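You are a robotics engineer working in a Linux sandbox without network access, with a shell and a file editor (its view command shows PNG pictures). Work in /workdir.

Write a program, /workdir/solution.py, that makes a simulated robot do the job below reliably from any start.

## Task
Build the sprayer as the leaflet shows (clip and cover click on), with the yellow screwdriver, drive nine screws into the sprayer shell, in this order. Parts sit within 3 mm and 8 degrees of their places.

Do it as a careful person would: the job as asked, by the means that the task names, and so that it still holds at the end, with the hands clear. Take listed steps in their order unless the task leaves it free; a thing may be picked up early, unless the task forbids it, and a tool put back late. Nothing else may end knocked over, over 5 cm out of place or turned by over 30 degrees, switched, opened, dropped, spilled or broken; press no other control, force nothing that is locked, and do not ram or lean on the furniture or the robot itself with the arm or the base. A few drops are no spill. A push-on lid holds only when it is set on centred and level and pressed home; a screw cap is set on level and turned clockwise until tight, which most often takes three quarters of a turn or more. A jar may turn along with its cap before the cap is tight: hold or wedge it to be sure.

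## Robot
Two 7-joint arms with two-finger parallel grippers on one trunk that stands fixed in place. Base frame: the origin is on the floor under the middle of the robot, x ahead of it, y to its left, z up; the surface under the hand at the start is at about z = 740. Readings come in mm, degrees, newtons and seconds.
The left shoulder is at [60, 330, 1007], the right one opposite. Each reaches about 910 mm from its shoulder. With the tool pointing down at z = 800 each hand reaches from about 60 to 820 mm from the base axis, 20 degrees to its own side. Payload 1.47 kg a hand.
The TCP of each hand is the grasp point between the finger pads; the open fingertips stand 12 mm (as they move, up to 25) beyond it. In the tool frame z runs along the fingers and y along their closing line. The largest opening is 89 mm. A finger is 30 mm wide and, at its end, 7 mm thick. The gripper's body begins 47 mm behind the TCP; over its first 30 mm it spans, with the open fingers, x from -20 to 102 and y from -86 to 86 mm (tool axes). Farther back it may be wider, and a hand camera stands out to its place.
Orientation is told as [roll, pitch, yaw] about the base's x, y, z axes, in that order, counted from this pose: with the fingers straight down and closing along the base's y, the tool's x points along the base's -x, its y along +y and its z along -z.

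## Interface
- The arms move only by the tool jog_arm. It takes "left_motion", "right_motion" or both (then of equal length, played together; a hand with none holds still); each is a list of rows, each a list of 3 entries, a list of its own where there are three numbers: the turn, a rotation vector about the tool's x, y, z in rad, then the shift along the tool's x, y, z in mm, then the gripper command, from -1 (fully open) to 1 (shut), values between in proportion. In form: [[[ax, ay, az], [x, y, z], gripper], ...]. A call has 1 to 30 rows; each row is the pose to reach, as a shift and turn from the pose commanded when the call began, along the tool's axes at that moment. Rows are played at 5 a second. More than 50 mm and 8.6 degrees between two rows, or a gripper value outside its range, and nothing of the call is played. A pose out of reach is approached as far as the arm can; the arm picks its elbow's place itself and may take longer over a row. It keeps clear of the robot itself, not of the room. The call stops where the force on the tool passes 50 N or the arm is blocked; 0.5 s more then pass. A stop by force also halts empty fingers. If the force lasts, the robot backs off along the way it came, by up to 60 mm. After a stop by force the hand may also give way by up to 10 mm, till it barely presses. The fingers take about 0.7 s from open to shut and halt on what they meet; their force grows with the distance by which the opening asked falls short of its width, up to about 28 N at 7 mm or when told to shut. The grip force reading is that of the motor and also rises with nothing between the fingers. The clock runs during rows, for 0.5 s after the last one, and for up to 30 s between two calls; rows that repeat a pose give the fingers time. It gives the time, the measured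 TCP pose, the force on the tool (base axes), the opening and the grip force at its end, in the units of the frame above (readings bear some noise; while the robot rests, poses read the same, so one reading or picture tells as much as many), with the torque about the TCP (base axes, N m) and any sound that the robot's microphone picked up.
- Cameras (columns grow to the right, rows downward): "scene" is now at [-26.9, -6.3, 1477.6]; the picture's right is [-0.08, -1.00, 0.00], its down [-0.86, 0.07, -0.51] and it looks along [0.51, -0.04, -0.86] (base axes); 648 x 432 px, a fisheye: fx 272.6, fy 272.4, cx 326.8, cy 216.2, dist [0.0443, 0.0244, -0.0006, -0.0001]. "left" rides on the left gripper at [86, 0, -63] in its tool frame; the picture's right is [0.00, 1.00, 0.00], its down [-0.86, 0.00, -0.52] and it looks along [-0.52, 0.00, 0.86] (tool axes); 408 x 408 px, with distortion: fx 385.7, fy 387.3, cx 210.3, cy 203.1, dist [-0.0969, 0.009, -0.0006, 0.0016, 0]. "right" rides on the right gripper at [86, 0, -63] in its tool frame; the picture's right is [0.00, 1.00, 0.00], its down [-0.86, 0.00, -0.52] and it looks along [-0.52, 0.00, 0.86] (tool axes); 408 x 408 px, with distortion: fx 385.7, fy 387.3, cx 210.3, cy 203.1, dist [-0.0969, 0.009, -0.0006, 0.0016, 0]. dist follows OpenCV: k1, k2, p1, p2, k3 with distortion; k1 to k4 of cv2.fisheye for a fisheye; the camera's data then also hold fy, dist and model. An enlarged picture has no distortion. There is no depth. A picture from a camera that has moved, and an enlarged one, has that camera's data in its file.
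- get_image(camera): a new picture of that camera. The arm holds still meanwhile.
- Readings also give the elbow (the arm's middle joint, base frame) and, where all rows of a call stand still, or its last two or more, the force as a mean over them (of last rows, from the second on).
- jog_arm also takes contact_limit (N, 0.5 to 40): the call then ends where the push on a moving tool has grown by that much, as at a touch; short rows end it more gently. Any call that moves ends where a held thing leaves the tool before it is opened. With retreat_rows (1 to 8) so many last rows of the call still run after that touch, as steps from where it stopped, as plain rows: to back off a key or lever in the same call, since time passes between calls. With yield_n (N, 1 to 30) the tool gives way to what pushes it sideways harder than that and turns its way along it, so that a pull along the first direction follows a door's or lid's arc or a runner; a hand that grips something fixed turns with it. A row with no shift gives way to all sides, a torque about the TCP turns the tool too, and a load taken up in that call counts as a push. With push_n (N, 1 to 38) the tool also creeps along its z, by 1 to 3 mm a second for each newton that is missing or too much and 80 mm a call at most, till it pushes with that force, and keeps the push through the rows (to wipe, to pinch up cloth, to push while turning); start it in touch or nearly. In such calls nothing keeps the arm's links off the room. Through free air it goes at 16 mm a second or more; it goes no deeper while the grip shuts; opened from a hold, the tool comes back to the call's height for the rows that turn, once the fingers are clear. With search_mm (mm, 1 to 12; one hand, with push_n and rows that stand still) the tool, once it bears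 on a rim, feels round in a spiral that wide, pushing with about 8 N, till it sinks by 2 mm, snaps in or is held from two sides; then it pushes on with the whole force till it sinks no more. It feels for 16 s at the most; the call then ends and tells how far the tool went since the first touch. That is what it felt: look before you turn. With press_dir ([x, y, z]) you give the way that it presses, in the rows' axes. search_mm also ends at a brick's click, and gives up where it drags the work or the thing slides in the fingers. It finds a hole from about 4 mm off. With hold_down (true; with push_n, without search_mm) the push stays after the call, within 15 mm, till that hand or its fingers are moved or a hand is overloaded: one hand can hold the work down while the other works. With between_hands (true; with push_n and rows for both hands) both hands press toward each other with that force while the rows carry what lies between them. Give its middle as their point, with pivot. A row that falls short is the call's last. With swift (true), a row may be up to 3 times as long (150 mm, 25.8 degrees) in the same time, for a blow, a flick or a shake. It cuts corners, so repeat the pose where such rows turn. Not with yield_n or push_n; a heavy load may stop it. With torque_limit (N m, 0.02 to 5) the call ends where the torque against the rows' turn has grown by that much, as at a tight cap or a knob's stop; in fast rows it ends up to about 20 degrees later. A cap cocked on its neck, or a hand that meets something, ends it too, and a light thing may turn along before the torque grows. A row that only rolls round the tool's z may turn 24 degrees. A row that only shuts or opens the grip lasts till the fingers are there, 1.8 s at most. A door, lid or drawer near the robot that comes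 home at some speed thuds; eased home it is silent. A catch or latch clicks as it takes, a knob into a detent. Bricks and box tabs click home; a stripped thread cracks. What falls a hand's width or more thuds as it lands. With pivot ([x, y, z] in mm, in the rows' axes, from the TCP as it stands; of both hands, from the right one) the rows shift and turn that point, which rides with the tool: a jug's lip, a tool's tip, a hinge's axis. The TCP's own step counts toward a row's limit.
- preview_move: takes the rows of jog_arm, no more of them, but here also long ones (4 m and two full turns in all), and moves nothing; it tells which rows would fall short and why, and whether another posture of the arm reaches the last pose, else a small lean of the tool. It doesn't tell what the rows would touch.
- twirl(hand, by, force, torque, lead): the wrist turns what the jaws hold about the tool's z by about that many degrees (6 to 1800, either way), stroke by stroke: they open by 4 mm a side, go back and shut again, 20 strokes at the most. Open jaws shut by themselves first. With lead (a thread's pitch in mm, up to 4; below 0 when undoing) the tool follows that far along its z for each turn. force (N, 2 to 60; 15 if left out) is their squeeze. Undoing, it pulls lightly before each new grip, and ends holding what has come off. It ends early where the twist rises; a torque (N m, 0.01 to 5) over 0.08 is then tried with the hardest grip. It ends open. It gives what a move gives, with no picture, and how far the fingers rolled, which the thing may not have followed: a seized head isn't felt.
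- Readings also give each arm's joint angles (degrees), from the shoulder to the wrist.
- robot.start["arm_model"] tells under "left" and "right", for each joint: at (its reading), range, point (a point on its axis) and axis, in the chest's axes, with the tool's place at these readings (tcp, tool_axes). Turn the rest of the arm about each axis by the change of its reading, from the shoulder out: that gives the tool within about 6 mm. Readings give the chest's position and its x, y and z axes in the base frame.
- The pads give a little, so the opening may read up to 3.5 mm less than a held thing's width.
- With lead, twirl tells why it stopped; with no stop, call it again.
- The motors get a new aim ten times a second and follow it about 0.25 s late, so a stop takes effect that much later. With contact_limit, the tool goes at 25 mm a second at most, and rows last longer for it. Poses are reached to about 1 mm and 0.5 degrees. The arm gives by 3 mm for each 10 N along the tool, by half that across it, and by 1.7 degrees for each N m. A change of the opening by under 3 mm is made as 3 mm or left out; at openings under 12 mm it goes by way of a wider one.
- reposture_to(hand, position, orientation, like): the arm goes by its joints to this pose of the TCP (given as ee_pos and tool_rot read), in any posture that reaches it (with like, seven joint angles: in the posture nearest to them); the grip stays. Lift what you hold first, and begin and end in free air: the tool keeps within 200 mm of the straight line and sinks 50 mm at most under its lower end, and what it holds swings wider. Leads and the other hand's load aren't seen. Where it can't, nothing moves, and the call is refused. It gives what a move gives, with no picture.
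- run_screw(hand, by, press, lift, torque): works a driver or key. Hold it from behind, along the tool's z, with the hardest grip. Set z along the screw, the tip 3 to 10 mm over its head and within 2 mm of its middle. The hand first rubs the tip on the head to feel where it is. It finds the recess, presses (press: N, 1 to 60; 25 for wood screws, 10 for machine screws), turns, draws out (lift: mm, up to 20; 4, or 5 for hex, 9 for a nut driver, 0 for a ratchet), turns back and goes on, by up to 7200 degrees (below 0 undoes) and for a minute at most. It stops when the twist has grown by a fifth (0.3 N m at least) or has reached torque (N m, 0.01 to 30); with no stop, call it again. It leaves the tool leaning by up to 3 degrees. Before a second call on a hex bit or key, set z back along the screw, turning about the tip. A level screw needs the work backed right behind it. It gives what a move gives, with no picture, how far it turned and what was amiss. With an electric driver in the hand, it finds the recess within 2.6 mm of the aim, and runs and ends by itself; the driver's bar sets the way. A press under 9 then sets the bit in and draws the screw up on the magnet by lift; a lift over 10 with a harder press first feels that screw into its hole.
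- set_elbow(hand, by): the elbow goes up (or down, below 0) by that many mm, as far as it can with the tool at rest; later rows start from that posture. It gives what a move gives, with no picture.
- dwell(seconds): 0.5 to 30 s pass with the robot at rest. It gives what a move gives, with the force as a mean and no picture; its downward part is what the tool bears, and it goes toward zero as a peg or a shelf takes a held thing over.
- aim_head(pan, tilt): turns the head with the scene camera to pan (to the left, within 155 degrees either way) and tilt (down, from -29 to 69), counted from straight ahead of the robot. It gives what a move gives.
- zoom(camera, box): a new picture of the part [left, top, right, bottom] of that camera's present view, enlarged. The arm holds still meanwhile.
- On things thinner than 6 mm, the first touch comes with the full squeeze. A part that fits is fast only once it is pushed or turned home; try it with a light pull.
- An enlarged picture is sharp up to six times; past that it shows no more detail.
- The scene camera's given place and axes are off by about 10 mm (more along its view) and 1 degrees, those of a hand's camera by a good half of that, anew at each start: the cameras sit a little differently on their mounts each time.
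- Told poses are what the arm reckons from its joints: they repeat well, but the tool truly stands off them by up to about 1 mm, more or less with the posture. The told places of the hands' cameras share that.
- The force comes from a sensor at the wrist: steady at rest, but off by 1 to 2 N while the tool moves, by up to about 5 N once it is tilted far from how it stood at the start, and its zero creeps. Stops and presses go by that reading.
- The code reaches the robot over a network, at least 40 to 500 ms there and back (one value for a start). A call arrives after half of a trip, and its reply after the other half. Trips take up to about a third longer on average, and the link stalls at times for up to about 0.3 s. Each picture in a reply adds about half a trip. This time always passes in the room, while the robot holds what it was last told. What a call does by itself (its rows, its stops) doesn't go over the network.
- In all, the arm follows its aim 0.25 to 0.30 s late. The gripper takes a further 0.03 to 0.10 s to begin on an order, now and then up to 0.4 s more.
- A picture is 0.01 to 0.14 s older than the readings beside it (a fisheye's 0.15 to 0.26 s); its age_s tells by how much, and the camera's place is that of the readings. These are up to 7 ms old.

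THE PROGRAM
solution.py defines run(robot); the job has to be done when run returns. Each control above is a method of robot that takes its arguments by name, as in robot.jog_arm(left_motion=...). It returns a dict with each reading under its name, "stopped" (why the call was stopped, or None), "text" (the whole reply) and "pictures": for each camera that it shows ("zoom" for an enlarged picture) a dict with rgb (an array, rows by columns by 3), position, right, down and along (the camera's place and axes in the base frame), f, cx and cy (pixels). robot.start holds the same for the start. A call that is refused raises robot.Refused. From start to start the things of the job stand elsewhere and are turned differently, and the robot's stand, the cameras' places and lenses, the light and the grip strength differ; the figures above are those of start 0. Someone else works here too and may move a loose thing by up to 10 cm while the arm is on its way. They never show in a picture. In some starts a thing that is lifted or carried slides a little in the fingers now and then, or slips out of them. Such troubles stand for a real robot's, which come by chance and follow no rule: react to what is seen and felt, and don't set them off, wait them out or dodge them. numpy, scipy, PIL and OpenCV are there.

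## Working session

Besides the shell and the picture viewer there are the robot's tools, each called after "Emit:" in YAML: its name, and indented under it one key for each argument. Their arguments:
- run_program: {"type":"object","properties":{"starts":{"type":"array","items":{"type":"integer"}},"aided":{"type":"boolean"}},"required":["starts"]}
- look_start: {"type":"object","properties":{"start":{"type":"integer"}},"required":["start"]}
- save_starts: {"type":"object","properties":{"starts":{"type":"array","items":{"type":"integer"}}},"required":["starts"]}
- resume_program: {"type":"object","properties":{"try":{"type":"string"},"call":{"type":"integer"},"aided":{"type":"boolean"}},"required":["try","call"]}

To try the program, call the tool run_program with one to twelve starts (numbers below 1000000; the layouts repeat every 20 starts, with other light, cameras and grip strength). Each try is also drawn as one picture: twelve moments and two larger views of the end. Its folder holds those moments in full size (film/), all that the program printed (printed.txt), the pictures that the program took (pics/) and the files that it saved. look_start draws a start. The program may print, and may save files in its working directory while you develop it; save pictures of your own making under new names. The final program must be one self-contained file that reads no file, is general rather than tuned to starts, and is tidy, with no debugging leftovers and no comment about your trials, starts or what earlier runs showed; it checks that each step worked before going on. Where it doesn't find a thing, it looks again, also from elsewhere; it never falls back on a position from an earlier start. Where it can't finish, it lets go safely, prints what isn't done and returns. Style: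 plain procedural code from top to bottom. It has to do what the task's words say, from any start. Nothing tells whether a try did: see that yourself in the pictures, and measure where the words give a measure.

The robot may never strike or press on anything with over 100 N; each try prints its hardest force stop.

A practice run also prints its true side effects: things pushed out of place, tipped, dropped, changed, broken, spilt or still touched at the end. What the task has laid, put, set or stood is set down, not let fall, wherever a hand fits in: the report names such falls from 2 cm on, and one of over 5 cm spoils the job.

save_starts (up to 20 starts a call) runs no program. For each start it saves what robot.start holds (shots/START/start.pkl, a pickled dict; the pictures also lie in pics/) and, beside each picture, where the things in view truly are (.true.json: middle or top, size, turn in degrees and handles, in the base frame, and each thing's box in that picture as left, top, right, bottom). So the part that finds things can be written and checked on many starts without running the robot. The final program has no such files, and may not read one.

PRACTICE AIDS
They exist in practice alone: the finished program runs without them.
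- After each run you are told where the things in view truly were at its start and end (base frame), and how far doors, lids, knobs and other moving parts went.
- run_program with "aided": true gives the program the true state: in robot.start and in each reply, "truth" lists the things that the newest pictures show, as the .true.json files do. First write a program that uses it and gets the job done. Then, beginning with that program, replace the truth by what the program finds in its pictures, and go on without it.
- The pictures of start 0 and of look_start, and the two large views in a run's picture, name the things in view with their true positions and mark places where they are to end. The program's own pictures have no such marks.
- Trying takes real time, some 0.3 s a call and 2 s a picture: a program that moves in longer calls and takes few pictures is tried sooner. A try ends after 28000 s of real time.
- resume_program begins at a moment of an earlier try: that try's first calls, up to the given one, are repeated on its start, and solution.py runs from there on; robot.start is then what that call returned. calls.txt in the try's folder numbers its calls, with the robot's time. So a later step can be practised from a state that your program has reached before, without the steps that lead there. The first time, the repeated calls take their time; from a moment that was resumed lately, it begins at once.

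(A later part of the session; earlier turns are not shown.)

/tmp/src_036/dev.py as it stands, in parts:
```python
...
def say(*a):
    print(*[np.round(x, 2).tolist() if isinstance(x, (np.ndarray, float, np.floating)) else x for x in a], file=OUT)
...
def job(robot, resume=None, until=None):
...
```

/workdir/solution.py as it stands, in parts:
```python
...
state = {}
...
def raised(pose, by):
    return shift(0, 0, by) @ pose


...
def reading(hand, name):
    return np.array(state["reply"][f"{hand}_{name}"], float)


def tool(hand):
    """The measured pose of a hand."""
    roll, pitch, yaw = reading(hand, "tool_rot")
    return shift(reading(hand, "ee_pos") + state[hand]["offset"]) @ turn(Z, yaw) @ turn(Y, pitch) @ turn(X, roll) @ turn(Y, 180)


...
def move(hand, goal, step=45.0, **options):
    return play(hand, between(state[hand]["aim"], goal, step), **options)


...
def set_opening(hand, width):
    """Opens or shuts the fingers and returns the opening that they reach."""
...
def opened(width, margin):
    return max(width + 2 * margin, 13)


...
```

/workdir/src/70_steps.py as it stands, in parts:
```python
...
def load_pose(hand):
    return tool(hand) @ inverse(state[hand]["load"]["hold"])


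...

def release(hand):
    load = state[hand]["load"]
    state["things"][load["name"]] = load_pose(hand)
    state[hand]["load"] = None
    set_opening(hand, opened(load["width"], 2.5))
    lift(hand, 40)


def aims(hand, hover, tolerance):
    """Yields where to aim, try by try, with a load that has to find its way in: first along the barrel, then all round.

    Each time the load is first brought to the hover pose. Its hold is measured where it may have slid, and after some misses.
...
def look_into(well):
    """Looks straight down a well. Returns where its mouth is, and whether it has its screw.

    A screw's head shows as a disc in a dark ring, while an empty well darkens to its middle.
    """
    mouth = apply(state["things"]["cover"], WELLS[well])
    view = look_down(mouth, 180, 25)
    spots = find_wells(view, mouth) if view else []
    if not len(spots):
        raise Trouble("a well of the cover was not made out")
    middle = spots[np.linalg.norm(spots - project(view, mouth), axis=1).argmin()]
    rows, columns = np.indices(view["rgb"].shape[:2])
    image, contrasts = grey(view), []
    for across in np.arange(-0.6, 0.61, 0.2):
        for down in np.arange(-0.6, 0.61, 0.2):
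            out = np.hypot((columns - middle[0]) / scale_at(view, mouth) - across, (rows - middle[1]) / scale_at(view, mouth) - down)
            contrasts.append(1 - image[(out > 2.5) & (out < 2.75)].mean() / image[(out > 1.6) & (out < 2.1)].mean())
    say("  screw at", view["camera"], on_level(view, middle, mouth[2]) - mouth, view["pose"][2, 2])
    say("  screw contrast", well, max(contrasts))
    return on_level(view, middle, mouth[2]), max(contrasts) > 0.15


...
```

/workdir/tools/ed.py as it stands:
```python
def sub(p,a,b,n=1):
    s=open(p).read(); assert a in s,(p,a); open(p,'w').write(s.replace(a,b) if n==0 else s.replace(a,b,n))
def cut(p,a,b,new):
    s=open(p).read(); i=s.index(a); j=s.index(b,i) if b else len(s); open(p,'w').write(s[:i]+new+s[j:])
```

```bash
cd /workdir; grep -h -B3 "placed black\|placed red\|placed switch\|placed green\|placed lamp" runs/059_start43[0-2]/out.txt runs/059_start439/out.txt | grep "lower\|placed" | cut -c1-170 | head -50; grep -h " plan black\| plan red" runs/05[589]*/out.txt | cut -c1-150 | head -40
```

```text
   lower 7 True off [-0.18, 0.18, 3.05] F [-0.3, -0.1, 0.9]
   placed green 0 0.05 [-0.12, 0.22, 0.06]
   lower 7 True off [0.48, -0.0, 2.75] F [-0.3, 0.2, 1.1]
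   placed lamp 0 -0.25 [0.48, -0.05, -0.25]
   lower 7 True off [-0.11, 0.22, 2.85] F [0.3, -0.2, 0.2]
   placed black 0 -0.15 [-0.16, 0.23, -0.12]
   lower 7 False off [0.38, -0.22, 2.95] F [-2.1, 1.1, 5.6]
   placed red 0 -0.05 [0.49, -0.22, -0.02]
   lower 7 False off [0.18, 0.04, 2.35] F [-0.9, -0.6, 3.9]
   placed switch 0 -0.65 [0.22, -0.0, -0.65]
   lower 7 False off [0.73, -0.52, 2.73] F [-0.7, 0.7, 4.0]
   placed green 0 -0.27 [0.72, -0.53, -0.27]
   lower 7 True off [-0.52, 0.12, 2.74] F [-0.6, 0.1, 0.1]
   placed lamp 0 -0.26 [-0.46, 0.12, -0.26]
   lower 7 True off [-0.5, -0.07, 2.72] F [0.0, -0.6, -0.3]
   placed black 0 -0.28 [-0.5, -0.21, -0.27]
   lower 7 True off [-0.09, -0.42, 3.02] F [-0.4, 0.4, 0.2]
   placed red 0 0.02 [-0.09, -0.34, 0.02]
   lower 7 False off [0.56, 0.2, 2.34] F [-1.6, 1.8, 4.8]
   placed switch 0 -0.66 [0.65, 0.2, -0.66]
   lower 7 True off [0.61, 0.1, 2.84] F [0.2, 0.2, 0.4]
   placed green 0 -0.16 [0.66, 0.11, -0.16]
   lower 7 True off [0.74, 0.23, 13.13] F [0.1, 1.1, 0.5]
   placed lamp 0 10.13 [0.74, 0.34, 10.13]
   lower 7 True off [0.38, 0.59, 3.28] F [0.2, 0.8, 0.6]
   placed lamp 1 0.28 [0.43, 0.57, 0.28]
   lower 7 True off [-0.04, 0.51, 2.95] F [0.2, 0.3, 0.6]
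   placed black 0 -0.05 [0.01, 0.56, -0.07]
   lower 7 True off [0.05, 0.76, 2.65] F [0.5, 1.2, 0.9]
   placed red 0 -0.35 [0.05, 0.71, -0.35]
   lower 7 True off [0.13, 0.45, 6.54] F [0.0, 1.5, -0.2]
   placed switch 0 3.54 [0.17, 0.49, 3.55]
   lower 7 True off [-0.1, 0.47, 3.97] F [0.2, 0.1, 0.8]
   placed switch 1 0.97 [-0.12, 0.49, 0.97]
   lower 7 False off [0.55, -0.06, 2.58] F [-1.1, -0.7, 4.3]
   placed green 0 -0.42 [0.61, -0.06, -0.42]
   lower 7 False off [1.0, 0.49, 3.27] F [-1.5, -0.9, 5.6]
   placed lamp 0 0.27 [1.06, 0.43, 0.28]
   lower 7 False off [-0.15, -0.55, 2.58] F [-1.4, 1.7, 4.1]
   placed black 0 -0.42 [-0.1, -0.53, -0.44]
   lower 3.5 True off [-0.32, 0.55, 28.12] F [-0.9, 0.4, 1.3]
   placed black 0 18.12 [-0.32, 0.46, 18.12]
   lower 3.5 True off [0.48, 0.55, 27.12] F [-0.6, 0.9, 0.4]
   placed black 1 17.12 [0.48, 0.52, 17.12]
   lower 3.5 True off [0.58, 0.35, 21.72] F [-0.6, 0.6, 0.9]
   placed black 2 11.72 [0.47, 1.38, 11.72]
   lower 7 True off [0.42, 0.42, 28.02] F [-0.1, -0.3, 0.8]
   placed black 0 25.02 [0.39, 0.59, 25.03]
   lower 7 True off [-0.5, 0.27, 17.78] F [-0.7, 1.0, 2.2]
   placed black 1 14.78 [-0.63, 0.35, 14.84]
 plan black right True 3.12 16 0.0 hold [0.0, 12.0, 30.3] [0.0, -0.0, -1.0] tool z [-0.0, 0.0, -1.0] goal [436.78, -124.62, 777.06] [-0.0, 0.0, 1.0]
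 plan red right True 2.81 16 0.0 hold [0.0, -6.0, 30.3] [0.0, -0.0, -1.0] tool z [-0.0, 0.0, -1.0] goal [508.48, -124.61, 777.06] [-0.0, 0.0, 1.0]
 plan black right True 3.12 16 0.0 hold [0.0, 12.0, 30.3] [0.0, -0.0, -1.0] tool z [-0.0, 0.0, -1.0] goal [386.09, -76.16, 777.06] [-0.0, -0.0, 1.0]
 plan red right True 2.81 16 0.0 hold [0.0, -6.0, 30.3] [0.0, -0.0, -1.0] tool z [-0.0, 0.0, -1.0] goal [457.79, -75.62, 777.06] [-0.0, -0.0, 1.0]
 plan black right True 3.12 16 0.0 hold [0.0, 12.0, 30.3] [0.0, -0.0, -1.0] tool z [-0.0, 0.0, -1.0] goal [388.06, -74.32, 777.05] [0.0, 0.0, 1.0]
 plan red right True 2.81 16 0.0 hold [0.0, -6.0, 30.3] [0.0, -0.0, -1.0] tool z [-0.0, 0.0, -1.0] goal [459.76, -74.56, 777.05] [0.0, 0.0, 1.0]
 plan black right True 3.12 16 0.0 hold [0.0, 12.0, 30.3] [0.0, -0.0, -1.0] tool z [-0.0, 0.0, -1.0] goal [387.68, -74.19, 777.06] [-0.0, -0.0, 1.0]
 plan red right True 2.81 16 0.0 hold [0.0, -6.0, 30.3] [0.0, -0.0, -1.0] tool z [-0.0, -0.0, -1.0] goal [459.38, -74.08, 777.05] [-0.0, -0.0, 1.0]
 plan black left True 3.14 16 0.0 hold [0.0, 12.0, 30.3] [0.0, -0.0, -1.0] tool z [-0.0, 0.0, -1.0] goal [486.6, -74.04, 777.05] [0.0, 0.0, 1.0]
 plan red left True 2.81 16 0.0 hold [0.0, -6.0, 30.3] [0.0, -0.0, -1.0] tool z [-0.0, 0.0, -1.0] goal [558.3, -73.85, 777.05] [0.0, 0.0, 1.0]
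 plan black right True 3.12 16 0.0 hold [0.0, 12.0, 30.3] [0.0, -0.0, -1.0] tool z [-0.0, 0.0, -1.0] goal [437.32, 25.67, 777.06] [-0.0, 0.0, 1.0]
 plan red right True 2.82 16 0.0 hold [0.0, -6.0, 30.3] [0.0, -0.0, -1.0] tool z [-0.0, 0.0, -1.0] goal [509.02, 25.74, 777.06] [-0.0, 0.0, 1.0]
 plan black right True 3.12 16 0.0 hold [0.0, 12.0, 30.3] [0.0, -0.0, -1.0] tool z [-0.0, 0.0, -1.0] goal [438.2, -25.88, 777.04] [0.0, -0.0, 1.0]
 plan red right True 2.81 16 0.0 hold [0.0, -6.0, 30.3] [0.0, -0.0, -1.0] tool z [-0.0, 0.0, -1.0] goal [509.9, -26.08, 777.04] [0.0, -0.0, 1.0]
 plan black left True 3.13 16 0.0 hold [0.0, 12.0, 30.3] [0.0, -0.0, -1.0] tool z [-0.0, 0.0, -1.0] goal [537.18, 26.0, 777.05] [-0.0, 0.0, 1.0]
 plan red left True 2.81 16 0.0 hold [0.0, -6.0, 30.3] [0.0, -0.0, -1.0] tool z [-0.0, 0.0, -1.0] goal [608.88, 25.7, 777.05] [-0.0, 0.0, 1.0]
 plan black right True 3.12 16 0.0 hold [0.0, 12.0, 30.3] [0.0, -0.0, -1.0] tool z [-0.0, -0.0, -1.0] goal [387.25, -74.12, 777.06] [-0.0, 0.0, 1.0]
 plan red right True 2.81 16 0.0 hold [0.0, -6.0, 30.3] [0.0, -0.0, -1.0] tool z [-0.0, -0.0, -1.0] goal [458.95, -74.17, 777.06] [-0.0, 0.0, 1.0]
 plan black right True 3.12 16 0.0 hold [0.0, 12.0, 30.3] [0.0, -0.0, -1.0] tool z [-0.0, 0.0, -1.0] goal [438.01, -24.19, 777.05] [0.0, 0.0, 1.0]
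 plan red right True 2.81 16 0.0 hold [0.0, -6.0, 30.3] [0.0, -0.0, -1.0] tool z [-0.0, 0.0, -1.0] goal [509.71, -24.24, 777.05] [0.0, 0.0, 1.0]
 plan black right True 3.12 16 0.0 hold [0.0, 12.0, 30.3] [0.0, -0.0, -1.0] tool z [-0.0, 0.0, -1.0] goal [387.59, 26.46, 777.05] [-0.0, -0.0, 1.0]
 plan red right True 2.81 16 0.0 hold [0.0, -6.0, 30.3] [0.0, -0.0, -1.0] tool z [-0.0, 0.0, -1.0] goal [459.29, 26.45, 777.05] [-0.0, -0.0, 1.0]
 plan black right True 3.12 16 0.0 hold [0.0, 12.0, 30.3] [0.0, -0.0, -1.0] tool z [-0.0, -0.0, -1.0] goal [536.27, -23.98, 777.05] [-0.0, 0.0, 1.0]
 plan red left True 2.81 16 0.0 hold [0.0, -6.0, 30.3] [0.0, -0.0, -1.0] tool z [-0.0, -0.0, -1.0] goal [607.97, -23.87, 777.05] [-0.0, 0.0, 1.0]
 plan black left True 3.14 16 0.0 hold [0.0, 12.0, 30.3] [0.0, -0.0, -1.0] tool z [-0.0, -0.0, -1.0] goal [537.13, -24.72, 777.05] [-0.0, -0.0, 1.0]
 plan black left False 26.37 16 0.0 hold [0.0, -22.54, -15.04] [0.0, 0.5, 0.87] tool z [-0.28, -0.57, -0.77] goal [424.0, 36.0, 742.5] [0.0, -1.0, 0.0
 plan black left False 26.29 16 0.0 hold [0.0, -22.54, -15.04] [0.0, 0.5, 0.87] tool z [-0.24, -0.58, -0.78] goal [424.0, 36.0, 742.5] [0.0, -1.0, 0.0
 plan black left False 25.4 16 0.0 hold [0.0, -22.94, -21.74] [0.0, 0.5, 0.87] tool z [-0.02, 0.21, -0.98] goal [424.0, 36.0, 742.5] [0.0, -1.0, 0.0]
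 plan black left True 3.35 16 0.0 hold [0.0, -8.39, 30.3] [0.0, 0.17, -0.98] tool z [0.01, -0.09, -1.0] goal [537.13, -24.72, 777.05] [0.0, 0.0, 1.0]
 plan black left True 3.28 16 0.0 hold [0.0, 12.0, 30.3] [0.0, -0.0, -1.0] tool z [0.04, 0.06, -1.0] goal [537.13, -24.72, 777.05] [-0.0, -0.0, 1.0]
 plan black left True 3.16 16 0.0 hold [0.0, 8.39, 30.3] [0.0, -0.17, -0.98] tool z [-0.03, 0.01, -1.0] goal [537.13, -24.72, 777.05] [-0.0, -0.0, 1.0
 plan black left True 5.22 16 0.0 hold [0.0, -11.39, 31.29] [0.0, 0.34, -0.94] tool z [-0.48, -0.18, -0.86] goal [537.13, -24.72, 777.05] [0.0, 0.0, 1
 plan red left True 2.81 16 0.0 hold [0.0, -6.0, 30.3] [0.0, -0.0, -1.0] tool z [-0.0, -0.0, -1.0] goal [608.83, -24.77, 777.05] [-0.0, -0.0, 1.0]
 plan black right True 3.12 16 0.0 hold [0.0, 12.0, 30.3] [0.0, -0.0, -1.0] tool z [-0.0, 0.0, -1.0] goal [388.0, -73.98, 777.06] [-0.0, 0.0, 1.0]
 plan red right True 2.81 16 0.0 hold [0.0, -6.0, 30.3] [0.0, -0.0, -1.0] tool z [-0.0, -0.0, -1.0] goal [459.7, -74.12, 777.06] [-0.0, 0.0, 1.0]
```

```bash
cd /workdir; cat runs/060_start439/printed.txt | cut -c1-200 | head -40; grep -n "def finger_points" -A22 src/*.py | cut -d- -f3- | head -60; grep -n "def tip_reach" -A5 src/*.py
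```

```text
start 708.9 pos [549.1, -24.4, 805.1] w 15.8 g 28.2 F [-1.4, 1.7, 4.1] None
open 710.4 pos [549.3, -24.0, 803.5] w 21.6 g 10.3 F [-1.2, 1.3, 3.0] None
up 711.7 pos [549.1, -23.9, 807.2] w 23.0 g 5.2 F [-0.4, 0.6, -0.7] None
up 713.0 pos [549.7, -23.8, 811.4] w 23.0 g 4.6 F [2.1, -0.4, -2.1] None
up 714.2 pos [550.1, -23.9, 816.4] w 22.3 g 4.2 F [3.8, -1.2, -3.4] None
up 715.8 pos [548.9, -23.6, 822.8] w 20.9 g 0.0 F [-0.3, 1.0, 0.1] stopped in row 1 (left hand): the held thing left the tool; the commanded pose is now the measured one
src/50_bench.py:133:def finger_points(width, opening):
    """Points about the room that the fingers sweep between two openings, counted from the middle of their tips."""
    rim = [(x, 0) for x in np.linspace(0, 11.5, 6)] + [(13.3, -0.5), (14.5, -1.7)] + [(15, -z) for z in np.arange(3.5, 36, 2.6)]
    step = [(x, -11) for x in (0, 2.7, 5.4, 8)] + [(8, -z) for z in np.arange(14, 36, 3)]
    outer = opening / 2 + 7
    half = [(x, y, z) for x, z in rim for y in np.linspace(width / 2 + 1, outer, 6)]
    half += [(x, outer + y, z) for x, z in step for y in (2.2, 4.4, 6.5)]
    return np.vstack([np.array(half) * [a, b, 1] for a in (-1, 1) for b in (-1, 1)])


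def body_points(opening):
    """Points on the gripper behind its fingers, on its camera and on the wrist, in the tool's frame."""
    knuckle, link = opening / 2 + 18, min(opening / 2 + 50, 86)
    return np.vstack([skin(*box, 11) for box in (
        ((-15, 15), (-knuckle, knuckle), (-16, -36)), ((-8, 8), (-link, link), (-36, -50)), ((-22, 34), (-54, 54), (-44, -82)),
        ((-58, 39), (-54, 54), (-82, -185)), ((76, 113), (-14, 14), (-65, -100)), ((-58, 58), (-58, 58), (-185, -300)))])


def headroom(poses, points, without=(), margin=7):
    """For each pose, how far the points that ride with it stay above everything that is within a margin of them."""
    poses = np.array(poses).reshape(-1, 4, 4)
    low, high = poses[:, :2, 3].min(0), poses[:, :2, 3].max(0)
    return clearance(widened(heights((low + high) / 2, (high - low).max() / 2 + 330, 3, without), margin), poses, points)
src/40_fit.py:28:def tip_reach(opening):
src/40_fit.py-29-    """How far the fingertips stand beyond the TCP."""
src/40_fit.py-30-    return np.interp(opening, [0, 10, 22, 36, 53, 71, 89], [24.4, 25.1, 25.5, 24.6, 22.6, 18.4, 12.5])
src/40_fit.py-31-
src/40_fit.py-32-
src/40_fit.py-33-FINGER = [block("black", (-15.6, 15.6), (-0.3, 7.5), (-40, 0.6)), block("black", (-15, 15), (0, 16), (-70, -10.5))]
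```

```bash
cd /workdir; python - <<'E'
exec(open('/workdir/tools/ed.py').read())
p='src/70_steps.py'
sub(p,'''def release(hand):
    load = state[hand]["load"]
    state["things"][load["name"]] = load_pose(hand)
    state[hand]["load"] = None
    set_opening(hand, opened(load["width"], 2.5))
''','''def release(hand):
    """Lets go of the load, after taking off any push that would make the fingers sink as they open."""
    load, sprung = state[hand]["load"], tool(hand)[2, 3] - state[hand]["aim"][2, 3]
    state["things"][load["name"]] = load_pose(hand)
    if sprung > 1.2:
        move(hand, raised(state[hand]["aim"], 0.65 * sprung))
    say("   release", load["name"], "sprung", sprung, "rose", load_pose(hand)[2, 3] - state["things"][load["name"]][2, 3], reading(hand, "wrist_force"), tool(hand)[2, 3])
    state[hand]["load"] = None
    set_opening(hand, opened(load["width"], 2.5))
    say("   opened", load["name"], tool(hand)[2, 3], reading(hand, "gripper_width"), reading(hand, "grip_force"))
''')
sub(p,'max(contrasts) > 0.15','max(contrasts) > 0.105')
E
cat > /tmp/main.py <<'E'
def run(robot):
    job(robot)
E
cat tools/build.sh; tools/build.sh /tmp/main.py; tail -5 solution.py
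```

```text
#!/bin/bash
cd /workdir; cat src/[0-9]*.py src/dev.py ${1:-/tmp/main.py} > solution.py; python3 -m py_compile solution.py && echo built
built
        say("DONE", state["done"][-1:], state["reply"]["t"], time.process_time())
    finally:
        keep_state(); dump()
def run(robot):
    job(robot)
```

Emit:
run_program:
  starts: [439,459,470,471]

```text
start 439: the program ran to its end; ended at 1529 s after 922 calls; force stops 0; side effects: none; picture: runs/061_start439/film.png
truly, at the start (base frame, mm): pump motor middle [610.0, 285.0, 760.0], turned -92.0 degrees; pump head middle [780.0, 76.0, 753.0], turned 72.0 degrees; green circuit board middle [629.0, 150.0, 763.0], turned -81.0 degrees; line filter middle [544.0, 275.0, 758.0], turned -92.0 degrees; brass jet middle [555.0, 205.0, 755.0], turned 100.0 degrees; blue lamp board middle [566.0, 136.0, 761.0], turned -81.0 degrees; red contact middle [504.0, 222.0, 762.0], turned -81.0 degrees; black contact middle [454.0, 214.0, 762.0], turned -81.0 degrees; sprayer cell middle [469.0, 273.0, 757.0], turned -81.0 degrees; teal micro switch middle [678.0, 51.0, 743.0], turned 8.0 degrees; orange motor clip middle [420.0, -31.0, 746.0], turned -33.0 degrees; sprayer cover middle [553.0, -383.0, 753.0], turned 89.0 degrees; yellow screwdriver middle [432.0, -108.0, 760.0], turned 84.0 degrees; sprayer shell middle [603.0, -100.0, 771.0], turned -90.0 degrees; grey parts board middle [544.0, 206.0, 749.0], turned -81.0 degrees
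truly, at the end (base frame, mm): pump motor middle [663.0, -23.0, 778.0], turned -74.0 degrees; pump head middle [662.0, -59.0, 778.0], turned -90.0 degrees; green circuit board middle [660.0, -98.0, 777.0], turned -90.0 degrees; line filter middle [662.0, -139.0, 778.0], turned -74.0 degrees; brass jet middle [662.0, -184.0, 778.0], turned -28.0 degrees; blue lamp board middle [662.0, -190.0, 781.0], turned -90.0 degrees; red contact middle [608.0, -25.0, 777.0], turned -90.0 degrees; black contact middle [537.0, -24.0, 777.0], turned -90.0 degrees; sprayer cell middle [573.0, -25.0, 780.0], turned -90.0 degrees; teal micro switch middle [624.0, -63.0, 780.0], turned -90.0 degrees; sprayer cover middle [603.0, -100.0, 791.0], turned -90.0 degrees; yellow screwdriver middle [436.0, -106.0, 760.0], turned 83.0 degrees; sprayer shell middle [603.0, -100.0, 771.0], turned -90.0 degrees

start 459: the program ran to its end; ended at 1357 s after 789 calls; force stops 0; side effects: none; picture: runs/061_start459/film.png
truly, at the start (base frame, mm): pump motor middle [610.0, 285.0, 760.0], turned -92.0 degrees; pump head middle [780.0, 76.0, 753.0], turned 72.0 degrees; green circuit board middle [629.0, 151.0, 763.0], turned -81.0 degrees; line filter middle [544.0, 275.0, 758.0], turned -92.0 degrees; brass jet middle [555.0, 205.0, 755.0], turned 100.0 degrees; blue lamp board middle [565.0, 137.0, 761.0], turned -81.0 degrees; red contact middle [503.0, 222.0, 762.0], turned -81.0 degrees; black contact middle [454.0, 214.0, 762.0], turned -81.0 degrees; sprayer cell middle [469.0, 273.0, 757.0], turned -81.0 degrees; teal micro switch middle [678.0, 51.0, 743.0], turned 8.0 degrees; orange motor clip middle [420.0, -31.0, 746.0], turned -33.0 degrees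; sprayer cover middle [553.0, -383.0, 753.0], turned 89.0 degrees; yellow screwdriver middle [432.0, -108.0, 760.0], turned 84.0 degrees; sprayer shell middle [603.0, -100.0, 771.0], turned -90.0 degrees; grey parts board middle [544.0, 206.0, 749.0], turned -81.0 degrees
truly, at the end (base frame, mm): pump motor middle [663.0, -23.0, 778.0], turned -69.0 degrees; pump head middle [663.0, -59.0, 778.0], turned -90.0 degrees; green circuit board middle [661.0, -98.0, 777.0], turned -90.0 degrees; line filter middle [662.0, -139.0, 778.0], turned -165.0 degrees; brass jet middle [662.0, -183.0, 778.0], turned -17.0 degrees; blue lamp board middle [662.0, -190.0, 781.0], turned -90.0 degrees; red contact middle [608.0, -24.0, 777.0], turned -90.0 degrees; black contact middle [537.0, -24.0, 777.0], turned -90.0 degrees; sprayer cell middle [573.0, -24.0, 780.0], turned -90.0 degrees; teal micro switch middle [625.0, -62.0, 780.0], turned -91.0 degrees; sprayer cover middle [603.0, -99.0, 791.0], turned -90.0 degrees; yellow screwdriver middle [432.0, -108.0, 760.0], turned 83.0 degrees; sprayer shell middle [603.0, -100.0, 771.0], turned -90.0 degrees

start 470: the program ran to its end; ended at 1319 s after 837 calls; force stops 0; side effects: none; picture: runs/061_start470/film.png
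truly, at the start (base frame, mm): pump motor middle [634.0, 215.0, 760.0], turned -116.0 degrees; pump head middle [358.0, 58.0, 753.0], turned 98.0 degrees; green circuit board middle [596.0, 84.0, 763.0], turned -105.0 degrees; line filter middle [569.0, 233.0, 758.0], turned -116.0 degrees; brass jet middle [551.0, 164.0, 755.0], turned 75.0 degrees; blue lamp board middle [532.0, 98.0, 761.0], turned -105.0 degrees; red contact middle [511.0, 201.0, 762.0], turned -105.0 degrees; black contact middle [463.0, 214.0, 762.0], turned -105.0 degrees; sprayer cell middle [501.0, 262.0, 757.0], turned -105.0 degrees; teal micro switch middle [388.0, -36.0, 750.0], turned 52.0 degrees; orange motor clip middle [720.0, -74.0, 746.0], turned 24.0 degrees; sprayer cover middle [503.0, -455.0, 753.0], turned 109.0 degrees; yellow screwdriver middle [428.0, -213.0, 757.0], turned -177.0 degrees; sprayer shell middle [553.0, -150.0, 771.0], turned -90.0 degrees; grey parts board middle [541.0, 170.0, 749.0], turned -105.0 degrees
truly, at the end (base frame, mm): pump motor middle [612.0, -73.0, 778.0], turned -75.0 degrees; pump head middle [613.0, -109.0, 778.0], turned -90.0 degrees; green circuit board middle [611.0, -147.0, 777.0], turned -90.0 degrees; line filter middle [613.0, -188.0, 778.0], turned -74.0 degrees; brass jet middle [614.0, -233.0, 778.0], turned -12.0 degrees; blue lamp board middle [613.0, -240.0, 781.0], turned -90.0 degrees; red contact middle [559.0, -74.0, 777.0], turned -90.0 degrees; black contact middle [487.0, -75.0, 777.0], turned -90.0 degrees; sprayer cell middle [523.0, -75.0, 780.0], turned -90.0 degrees; orange motor clip middle [613.0, -73.0, 784.0], turned -90.0 degrees; sprayer cover middle [553.0, -150.0, 791.0], turned -90.0 degrees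; yellow screwdriver middle [428.0, -212.0, 757.0], turned -177.0 degrees; sprayer shell middle [553.0, -150.0, 771.0], turned -90.0 degrees

start 471: the program ran to its end; ended at 1069 s after 711 calls; force stops 0; side effects: none; picture: runs/061_start471/film.png
truly, at the start (base frame, mm): pump motor middle [519.0, 295.0, 760.0], turned -106.0 degrees; pump head middle [628.0, 152.0, 753.0], turned -36.0 degrees; green circuit board middle [505.0, 160.0, 763.0], turned -95.0 degrees; line filter middle [452.0, 301.0, 758.0], turned -106.0 degrees; brass jet middle [446.0, 230.0, 755.0], turned 86.0 degrees; blue lamp board middle [440.0, 161.0, 761.0], turned -95.0 degrees; red contact middle [400.0, 259.0, 762.0], turned -95.0 degrees; black contact middle [351.0, 263.0, 762.0], turned -95.0 degrees; sprayer cell middle [379.0, 317.0, 757.0], turned -95.0 degrees; orange motor clip middle [365.0, 412.0, 746.0], turned -112.0 degrees; sprayer cover middle [540.0, -395.0, 753.0], turned 10.0 degrees; yellow screwdriver middle [484.0, -218.0, 757.0], turned -105.0 degrees; sprayer shell middle [503.0, -50.0, 771.0], turned -90.0 degrees; grey parts board middle [436.0, 234.0, 749.0], turned -95.0 degrees; leaflet middle [774.0, 88.0, 873.0], turned -93.0 degrees
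truly, at the end (base frame, mm): pump motor middle [563.0, 27.0, 778.0], turned -58.0 degrees; pump head middle [562.0, -9.0, 778.0], turned -90.0 degrees; green circuit board middle [560.0, -48.0, 777.0], turned -90.0 degrees; line filter middle [564.0, -89.0, 778.0], turned -57.0 degrees; brass jet middle [563.0, -134.0, 778.0], turned 39.0 degrees; blue lamp board middle [563.0, -140.0, 781.0], turned -90.0 degrees; red contact middle [508.0, 25.0, 777.0], turned -90.0 degrees; black contact middle [437.0, 26.0, 777.0], turned -90.0 degrees; sprayer cell middle [473.0, 26.0, 780.0], turned -90.0 degrees; orange motor clip middle [563.0, 27.0, 784.0], turned -90.0 degrees; sprayer cover middle [503.0, -49.0, 791.0], turned -90.0 degrees; yellow screwdriver middle [483.0, -217.0, 757.0], turned -105.0 degrees; sprayer shell middle [503.0, -49.0, 771.0], turned -90.0 degrees; grey parts board middle [436.0, 234.0, 749.0], turned -95.0 degrees
```

```bash
cd /workdir; python tools/summ.py 061 | cut -c1-200 | head -40; for s in 439 459 470 471; do grep -h "release \|opened " runs/061_start$s/out.txt | paste - - | awk '{printf "%s sprung %s rose %s Fz %s sink %.2f w %s g %s\n",$2,$4,$6,$9,$13-$10,$14,$15}' | awk '$3>1.2'; done
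```

```text
## 061_start439
   motor | placed motor 1 -0.43 [0.52, -0.33, -0.43]
   head | plan head left False 2.19 28 0.0 hold [0
   head | placed head 1 1.41 [-0.44, -0.25, 1.41]
   clip | plan clip right False 5.99 31.6 0.0 hold
   switch | inspect switch left 1.27 [677.31, 51.46, 744.34] [8.3, 0.38, -89.16] moved [8.22, 88.85] ground [0.0
   switch | plan switch left False 6.58 20 0.0 hold 
   switch | watch cost 3.07 3
   switch | placed switch 1 -0.02 [0.02, -0.62, 0.03]
   cover | placed cover 1 1.91 [0.73, -0.13, 2.0]
   screws | placed driver 1 2.3 [-0.81, -0.09, 2.25]
   screws | placed driver 2 2.45 [0.06, -0.02, 2.53]
   screws | DONE ['screws'] 1528.6 227.04
   screws min 0.52
## 061_start459
   head | plan head left False 2.15 28 0.0 hold [0
   clip | plan clip right False 6.41 31.6 0.0 hold
   lamp | seated lamp right 1.13 [0.06, -0.6, 0.54] [-0.13, 0.4, -0.2]
   switch | plan switch left False 7.77 20 0.0 hold 
   cover | placed cover 1 1.5 [0.13, -0.28, 1.5]
   screws | DONE ['screws'] 1356.5 193.64
   screws min 0.47
## 061_start470
   clip | plan clip right False 6.77 31.6 0.0 hold
   cell | TROUBLE the left hand was stopped on its way: stopped in row 9 (left hand): the held thing left the tool; the commanded pose is now the measured one 730.8
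   cell | let go: the cell has slipped out of the fingers
   cell | spots cell scene [[494.33, -9.06, 748.0]] near [518.07, -4.36, 812.38]
   screws | watch cost inf 0
   screws | watch cost inf 0
   screws | DONE ['screws'] 1318.9 183.88
   screws min 0.28
## 061_start471
   clip | plan clip left False 6.99 31.6 0.0 hold 
   screws | DONE ['screws'] 1069.1 151.91
   screws min 0.37
motor sprung 2.57 rose 0.1 Fz 2.1] sink -1.20 w 36.0 g 0.1
head sprung 1.85 rose -0.1 Fz 2.6] sink -0.60 w 31.0 g 0.0
green sprung 3.91 rose 0.11 Fz 3.0] sink -1.70 w 13.0 g 0.1
jet sprung 2.96 rose 0.09 Fz 2.9] sink -1.10 w 18.7 g 0.1
lamp sprung 2.79 rose 0.1 Fz 3.0] sink -1.10 w 13.0 g 0.1
red sprung 3.76 rose 0.09 Fz 3.7] sink -1.30 w 21.2 g 0.1
cell sprung 2.62 rose 0.2 Fz 3.1] sink -0.30 w 23.0 g 0.0
switch sprung 3.14 rose 0.1 Fz 3.9] sink 0.10 w 13.0 g 0.0
motor sprung 1.91 rose -0.0 Fz 2.5] sink -1.10 w 35.9 g 0.0
head sprung 2.05 rose 0.2 Fz 2.5] sink -1.40 w 30.8 g 0.1
filter sprung 1.72 rose 0.0 Fz 2.8] sink -1.10 w 24.9 g 0.0
green sprung 2.61 rose 0.0 Fz 2.7] sink -1.30 w 12.7 g 0.1
jet sprung 1.72 rose -0.0 Fz 2.8] sink -1.00 w 18.8 g 0.1
lamp sprung 2.32 rose 0.1 Fz 2.9] sink -1.00 w 12.7 g 0.1
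black sprung 2.91 rose 0.0 Fz 4.3] sink 0.00 w 20.7 g 0.1
red sprung 2.81 rose 0.01 Fz 1.9] sink -1.40 w 20.7 g 0.0
cell sprung 2.71 rose -0.3 Fz 1.6] sink 0.10 w 22.8 g 0.1
switch sprung 2.25 rose 0.1 Fz 2.0] sink -0.50 w 12.7 g 0.3
motor sprung 2.55 rose -0.1 Fz 1.5] sink -0.40 w 36.0 g 0.0
head sprung 2.85 rose 0.1 Fz 2.5] sink -1.30 w 30.7 g 0.0
filter sprung 1.83 rose 0.1 Fz 1.4] sink -1.10 w 24.9 g 0.1
jet sprung 2.41 rose 0.0 Fz 1.5] sink 0.10 w 18.8 g 0.1
lamp sprung 2.66 rose 0.2 Fz 2.5] sink -2.40 w 12.8 g 0.2
black sprung 2.82 rose 0.06 Fz 1.5] sink -1.50 w 20.9 g 0.0
red sprung 3.12 rose 0.0 Fz 2.2] sink -1.50 w 20.9 g 0.1
switch sprung 2.44 rose 0.0 Fz 2.2] sink -0.90 w 12.8 g 0.0
head sprung 1.75 rose 0.0 Fz 2.5] sink -0.50 w 30.8 g 0.0
filter sprung 1.62 rose -0.1 Fz 2.9] sink -0.90 w 34.8 g 0.1
green sprung 2.52 rose 0.0 Fz 2.2] sink -0.90 w 12.7 g 0.1
jet sprung 1.82 rose -0.1 Fz 1.9] sink -0.90 w 18.8 g 0.0
```

```bash
cd /workdir; for s in 439 459 470 471; do grep -h "release \|opened " runs/061_start$s/out.txt | paste - - | awk '{printf "%s sprung %s rose %s Fz %s sink %.2f w %s g %s\n",$2,$4,$6,$9,$13-$10,$14,$15}' | awk '$3<=1.2'; done; grep -n "watch cost inf" -B6 -A6 runs/061_start470/out.txt | cut -c1-220 | head -60
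```

```text
head sprung 0.03 rose 0.0 Fz 1.1] sink 0.00 w 32.8 g 0.1
clip sprung -0.01 rose 0.0 Fz 1.1] sink -0.10 w 36.7 g 0.0
clip sprung -0.08 rose 0.0 Fz 0.5] sink 0.00 w 36.7 g 0.1
filter sprung -0.07 rose 0.0 Fz 1.3] sink 0.30 w 24.8 g 0.1
black sprung -0.11 rose 0.0 Fz 0.7] sink 0.00 w 20.9 g 0.2
switch sprung 0.0 rose 0.0 Fz 1.9] sink -0.10 w 24.8 g 0.2
cover sprung -0.08 rose 0.0 Fz 1.0] sink 0.00 w 20.2 g 0.0
driver sprung 0.05 rose 0.0 Fz -2.5] sink 0.10 w 39.2 g 0.0
head sprung -0.09 rose 0.0 Fz 1.0] sink -0.10 w 32.9 g 0.0
clip sprung 0.05 rose 0.0 Fz 0.4] sink -0.10 w 36.9 g 0.1
clip sprung 0.1 rose 0.0 Fz 1.2] sink -0.10 w 36.9 g 0.1
switch sprung 0.05 rose 0.0 Fz 0.7] sink -0.10 w 24.9 g 0.0
cover sprung -0.02 rose 0.0 Fz 1.9] sink -0.30 w 19.9 g 0.1
driver sprung -0.04 rose 0.0 Fz -1.3] sink 0.10 w 39.1 g 0.0
clip sprung 0.01 rose 0.0 Fz 0.3] sink 0.00 w 36.8 g 0.1
clip sprung 0.08 rose 0.0 Fz 0.9] sink 0.00 w 36.8 g 0.1
green sprung 0.08 rose 0.0 Fz 0.6] sink -0.10 w 12.8 g 0.0
cell sprung -0.03 rose 0.0 Fz 0.1] sink 0.00 w 22.9 g 0.0
cover sprung -0.02 rose 0.0 Fz 0.4] sink -0.10 w 20.0 g 0.1
driver sprung -0.02 rose 0.0 Fz -3.2] sink 0.30 w 39.1 g 0.2
motor sprung -0.09 rose 0.0 Fz 0.1] sink 0.10 w 35.9 g 0.0
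clip sprung 0.06 rose 0.0 Fz 0.7] sink 0.00 w 36.9 g 0.0
clip sprung 0.06 rose 0.0 Fz 1.3] sink -0.30 w 36.9 g 0.1
lamp sprung -0.06 rose 0.0 Fz 0.6] sink 0.00 w 12.7 g 0.0
black sprung 0.02 rose 0.0 Fz 1.3] sink 0.10 w 20.7 g 0.0
red sprung 0.1 rose 0.0 Fz 1.0] sink 0.00 w 20.7 g 0.0
cell sprung -0.0 rose 0.0 Fz 0.2] sink 0.30 w 22.8 g 0.4
switch sprung 0.06 rose 0.0 Fz 0.7] sink -0.30 w 12.7 g 0.1
cover sprung -0.02 rose 0.0 Fz 0.8] sink 0.10 w 19.9 g 0.0
driver sprung 0.04 rose 0.0 Fz -2.9] sink 0.20 w 39.1 g 0.2
394- plan driver right 0.56 120 [-26.41, 0.0, 17.6] [0.34, 0.0, -0.94] [427.2, -212.1, 757.0]
395-  hover 1.81 [0.91, -0.39, -0.0] 0.0
396-    home [-0.99, 0.6, 0.2] 0.26
397-   lower 5 False off [0.19, -0.2, 0.2] F [-0.4, 0.9, -0.5]
398-  width 33.6 34 28.1 [-0.2, 0.5, 1.2]
399-  level True
400:   watch cost inf 0
401-   show [5.28, 5.37, 5.43, 5.44]
402-   anchor left 5.7 [0.14, 1.75, 0.21]
403-   watcher blocked True
404-   anchor left 4.25 [-0.65, 0.6, -1.16]
405-   watch cost 7.03 2
406-   fits [0.74, 0.28, 0.73, 0.73, 0.31, 0.12, 0.13, 0.11, 0.12, 0.11, 0.1, 0.11, 0.12, 0.16, 0.16, 0.21, 0.39, 0.71, 0.73, 0.73, 0.73, 0.49, 0.2, 0.12, 0.12, 0.1, 0.07, 0.06, 0.07, 0.07, 0.07, 0.09]
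--
431-    home [0.29, 0.36, 0.1] 0.33
432-   lower 4 True off [-0.09, -0.26, 6.5] F [-0.1, 0.7, -0.3]
433-  well 1 0 depth 7.5
434-  pushed [0.21, 0.74, -7.8] [-2.3, 0.7, 9.0]
435-short 6.97 0.52 0 3
436-   glance driver moved 3.9 share 0.93 0.92 [-2.49, -0.03, 0.86] w 33.6
437:   watch cost inf 0
438-   show [5.67, 5.71, 5.82, 5.85]
439-   anchor left 5.69 [0.1, 0.73, -0.52]
440-   watcher blocked True
441-   anchor left 4.15 [-0.41, 0.55, -1.16]
442-   watch cost 7.06 2
443-   fits [0.52, 0.38, 0.7, 0.71, 0.24, 0.13, 0.09, 0.11, 0.11, 0.12, 0.11, 0.1, 0.14, 0.19, 0.23, 0.25, 0.7, 0.7, 0.7, 0.7, 0.45, 0.21, 0.17, 0.16, 0.15, 0.15, 0.14, 0.13, 0.13, 0.15, 0.12, 0.09]
```

```bash
cd /workdir; python - <<'E'
exec(open('/workdir/tools/ed.py').read())
p='src/70_steps.py'
sub(p,'raised(state[hand]["aim"], 0.65 * sprung)','raised(state[hand]["aim"], sprung)')
E
tools/build.sh /tmp/main.py
```

```text
built
```

Emit:
run_program:
  starts: [479,462,463]

```text
start 479: the program ran to its end; ended at 1152 s after 767 calls; force stops 0; side effects: none; picture: runs/062_start479/film.png
truly, at the start (base frame, mm): pump motor middle [610.0, 285.0, 760.0], turned -92.0 degrees; pump head middle [780.0, 76.0, 753.0], turned 72.0 degrees; green circuit board middle [629.0, 150.0, 763.0], turned -81.0 degrees; line filter middle [544.0, 275.0, 758.0], turned -92.0 degrees; brass jet middle [555.0, 205.0, 755.0], turned 100.0 degrees; blue lamp board middle [566.0, 136.0, 761.0], turned -81.0 degrees; red contact middle [504.0, 222.0, 762.0], turned -81.0 degrees; black contact middle [454.0, 214.0, 762.0], turned -81.0 degrees; sprayer cell middle [469.0, 273.0, 757.0], turned -81.0 degrees; teal micro switch middle [678.0, 51.0, 743.0], turned 8.0 degrees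; orange motor clip middle [420.0, -31.0, 746.0], turned -33.0 degrees; sprayer cover middle [553.0, -383.0, 753.0], turned 89.0 degrees; yellow screwdriver middle [432.0, -108.0, 760.0], turned 84.0 degrees; sprayer shell middle [603.0, -100.0, 771.0], turned -90.0 degrees; grey parts board middle [544.0, 206.0, 749.0], turned -81.0 degrees
truly, at the end (base frame, mm): pump motor middle [663.0, -23.0, 778.0], turned -79.0 degrees; pump head middle [663.0, -59.0, 778.0], turned -91.0 degrees; green circuit board middle [661.0, -98.0, 777.0], turned -90.0 degrees; line filter middle [663.0, -138.0, 778.0], turned -79.0 degrees; brass jet middle [663.0, -183.0, 778.0], turned 0.0 degrees; blue lamp board middle [663.0, -190.0, 781.0], turned -90.0 degrees; red contact middle [608.0, -25.0, 777.0], turned -90.0 degrees; black contact middle [537.0, -24.0, 777.0], turned -90.0 degrees; sprayer cell middle [573.0, -25.0, 780.0], turned -90.0 degrees; teal micro switch middle [624.0, -63.0, 780.0], turned -90.0 degrees; sprayer cover middle [603.0, -100.0, 791.0], turned -90.0 degrees; yellow screwdriver middle [432.0, -109.0, 760.0], turned 84.0 degrees; sprayer shell middle [603.0, -100.0, 771.0], turned -90.0 degrees

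start 462: the program ran to its end; ended at 1574 s after 837 calls; force stops 0; side effects: none; picture: runs/062_start462/film.png
truly, at the start (base frame, mm): pump motor middle [619.0, 350.0, 760.0], turned -112.0 degrees; pump head middle [479.0, 284.0, 759.0], turned -44.0 degrees; green circuit board middle [579.0, 220.0, 763.0], turned -106.0 degrees; line filter middle [555.0, 369.0, 758.0], turned -112.0 degrees; brass jet middle [535.0, 301.0, 755.0], turned 74.0 degrees; sprayer cell middle [487.0, 399.0, 757.0], turned -106.0 degrees; teal micro switch middle [303.0, 1.0, 750.0], turned 156.0 degrees; orange motor clip middle [686.0, 45.0, 746.0], turned -121.0 degrees; sprayer cover middle [461.0, -274.0, 753.0], turned -131.0 degrees; yellow screwdriver middle [727.0, -186.0, 757.0], turned 41.0 degrees; sprayer shell middle [503.0, 0.0, 771.0], turned -90.0 degrees
truly, at the end (base frame, mm): sprayer cover middle [503.0, 1.0, 791.0], turned -90.0 degrees; yellow screwdriver middle [728.0, -185.0, 757.0], turned 42.0 degrees; sprayer shell middle [503.0, 0.0, 771.0], turned -90.0 degrees; grey parts board middle [526.0, 306.0, 749.0], turned -106.0 degrees

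start 463: the program ran to its end; ended at 1253 s after 761 calls; force stops 0; side effects: none; picture: runs/062_start463/film.png
truly, at the start (base frame, mm): pump motor middle [640.0, 192.0, 760.0], turned -104.0 degrees; pump head middle [695.0, 105.0, 756.0], turned -31.0 degrees; green circuit board middle [641.0, 56.0, 763.0], turned -89.0 degrees; line filter middle [573.0, 190.0, 758.0], turned -104.0 degrees; brass jet middle [574.0, 119.0, 755.0], turned 92.0 degrees; blue lamp board middle [576.0, 50.0, 761.0], turned -89.0 degrees; red contact middle [526.0, 144.0, 762.0], turned -89.0 degrees; black contact middle [476.0, 143.0, 762.0], turned -89.0 degrees; sprayer cell middle [499.0, 199.0, 757.0], turned -89.0 degrees; teal micro switch middle [394.0, -132.0, 750.0], turned -39.0 degrees; orange motor clip middle [388.0, -248.0, 746.0], turned 128.0 degrees; sprayer cover middle [546.0, -548.0, 753.0], turned -126.0 degrees; yellow screwdriver middle [472.0, -351.0, 763.0], turned -49.0 degrees; sprayer shell middle [553.0, -200.0, 771.0], turned -90.0 degrees; grey parts board middle [564.0, 122.0, 749.0], turned -89.0 degrees
truly, at the end (base frame, mm): pump motor middle [613.0, -123.0, 778.0], turned -61.0 degrees; pump head middle [613.0, -158.0, 778.0], turned -90.0 degrees; green circuit board middle [610.0, -197.0, 777.0], turned -90.0 degrees; line filter middle [614.0, -238.0, 778.0], turned -8.0 degrees; brass jet middle [613.0, -283.0, 778.0], turned 0.0 degrees; blue lamp board middle [613.0, -290.0, 781.0], turned -90.0 degrees; red contact middle [558.0, -125.0, 777.0], turned -89.0 degrees; black contact middle [487.0, -125.0, 777.0], turned -90.0 degrees; sprayer cell middle [523.0, -125.0, 780.0], turned -90.0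 degrees; sprayer cover middle [553.0, -200.0, 791.0], turned -90.0 degrees; yellow screwdriver middle [389.0, -410.0, 757.0], turned -69.0 degrees; sprayer shell middle [553.0, -200.0, 771.0], turned -90.0 degrees
```

```bash
cd /workdir; python tools/summ.py 062 | cut -c1-220 | head -50; for s in 479 462 463; do grep -h "release \|opened " runs/062_start$s/out.txt | paste - - | awk '{printf "%s sprung %s rose %s Fz %s sink %.2f w %s g %s\n",$2,$4,$6,$9,$13-$10,$14,$15}' | awk '$3>1.2'; done; grep -n "driver" runs/062_start463/out.txt | cut -c1-200 | head -20
```

```text
## 062_start462
   clip | plan clip right False 7.33 31.6 0.0 hold
   green | TROUBLE the left hand was stopped as it rose 483.0
   green | let go: the green has slipped out of the fingers
   green | spots green scene [] near [581.22, 219.21, 787.71]
   green | spots green left [[583.69, 220.96, 754.11]] near [581.22, 219.21, 787.71]
   lamp | watch cost 6.8 3
   cover | TROUBLE the left hand was stopped on its way: stopped in row 6 (left hand): the held thing left the tool; the commanded pose is now the measured one 1084.3
   cover | let go: the cover has slipped out of the fingers
   screws | DONE ['screws'] 1573.7 214.04
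   screws min 0.56
## 062_start463
   switch | watch cost 13.75 1
   cover | placed cover 1 1.68 [-0.15, -0.68, 1.71]
   screws | inspect driver right 0.87 [392.71, -410.44, 760.36] [20.92, -0.01, -0.0] moved [99.53, 20.09] ground
   screws | spots driver right [[400.96, -406.06, 748.0]] near [473.38, -352.15, 761.12]
   screws | DONE ['screws'] 1253.0 213.86
   screws min 0.44
## 062_start479
   head | plan head left False 2.17 28 0.0 hold [0
   clip | via (450, 260, 940) False
   clip | plan clip right False 6.41 31.6 0.0 hold
   lamp | seated lamp right 1.1 [0.4, 0.16, 0.3] [0.12, 0.02, -0.06]
   switch | plan switch left False 7.77 20 0.0 hold 
   screws | DONE ['screws'] 1151.8 199.21
   screws min 0.55
motor sprung 1.88 rose 0.3 Fz 0.8] sink -0.10 w 35.9 g 0.1
head sprung 2.45 rose 0.2 Fz 0.6] sink -0.20 w 30.7 g 0.0
filter sprung 1.38 rose 0.0 Fz 3.4] sink -0.60 w 24.8 g 0.0
green sprung 2.48 rose 0.1 Fz 3.3] sink -1.40 w 12.9 g 0.1
jet sprung 1.88 rose 0.31 Fz 1.9] sink -0.10 w 18.9 g 0.1
lamp sprung 2.18 rose 0.2 Fz 1.6] sink -0.10 w 12.9 g 0.0
black sprung 2.88 rose 0.0 Fz 0.7] sink -0.10 w 20.7 g 0.0
red sprung 2.88 rose 0.1 Fz 0.5] sink 0.10 w 20.7 g 0.0
switch sprung 2.35 rose 0.1 Fz 1.4] sink -0.10 w 12.9 g 0.0
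clip sprung 3.65 rose 0.2 Fz 1.0] sink -0.20 w 36.7 g 0.0
green sprung 2.5 rose 0.0 Fz 0.9] sink 0.00 w 13.0 g 0.0
jet sprung 1.96 rose 0.2 Fz 1.2] sink -1.10 w 18.7 g 0.1
lamp sprung 2.8 rose 0.1 Fz 1.4] sink -0.10 w 13.0 g 0.1
motor sprung 3.72 rose 0.5 Fz 0.7] sink -0.30 w 36.0 g 0.1
jet sprung 2.01 rose 0.2 Fz 1.6] sink -0.40 w 18.8 g 0.1
black sprung 2.71 rose 0.0 Fz 0.5] sink 0.00 w 20.8 g 0.0
cell sprung 2.21 rose -0.2 Fz 0.4] sink 0.10 w 22.8 g 0.1
9:found driver 1.68 [473.38, -352.15, 761.12]
349:inspect driver right 0.87 [392.71, -410.44, 760.36] [20.92, -0.01, -0.0] moved [99.53, 20.09] ground [0.0, 0.0] 
350:  spots driver right [[400.96, -406.06, 748.0]] near [473.38, -352.15, 761.12]
352:inspect driver right 1.58 [389.94, -410.19, 758.32] [21.12, -0.71, 0.0] moved [15.66, 21.13] ground [0.0, 0.0] 
354:inspect driver right 1.56 [389.44, -410.44, 757.84] [21.24, -0.46, 0.0] moved [0.74, 0.28] ground [0.84, 0.46] 
355: plan driver right 0.64 280 [-18.98, 0.0, 11.68] [-0.09, 0.0, -1.0] [389.44, -410.44, 757.0]
366:   watch driver 0.86 slid 1.47 [-0.39, 1.29, -0.99] [0.03, -0.02, -1.06]  [572.6, -190.76, 903.11] [572.38, -191.74, 902.62]
367:   glance driver moved 4.01 share 0.93 None [1.0, 0.51, 1.42] w 33.6
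373:   glance driver moved 0.44 share 0.92 0.93 [0.22, 0.0, -0.15] w 33.6
378:   glance driver moved 0.42 share 0.91 0.92 [0.18, -0.11, -0.15] w 33.6
383:   glance driver moved 0.36 share 0.92 0.91 [-0.17, 0.04, 0.05] w 33.6
388:   glance driver moved 0.74 share 0.93 0.92 [0.33, -0.13, 0.2] w 33.6
393:   glance driver moved 1.35 share 0.91 0.93 [-0.5, 0.3, -0.25] w 33.6
399:   glance driver moved 0.82 share 0.92 0.91 [0.27, -0.21, 0.08] w 33.6
405:   glance driver moved 1.3 share 0.9 0.92 [-0.37, 0.39, -0.02] w 33.6
410:   glance driver moved 0.92 share 0.95 0.9 [-0.04, -0.42, 0.22] w 33.6
416:   glance driver moved 2.07 share 0.92 0.95 [-0.7, 0.35, -1.38] w 33.6
422:   watch driver 0.86 slid 0.98 [0.87, -0.59, 0.17] [0.01, -0.35, 0.97]  [389.95, -410.53, 796.83] [388.8, -409.97, 796.17]
423:   glance driver moved 0.69 share 0.92 0.92 [0.41, 0.03, -0.34] w 33.6
426:   placed driver 0 0.58 [0.01, 0.08, 0.62]
```

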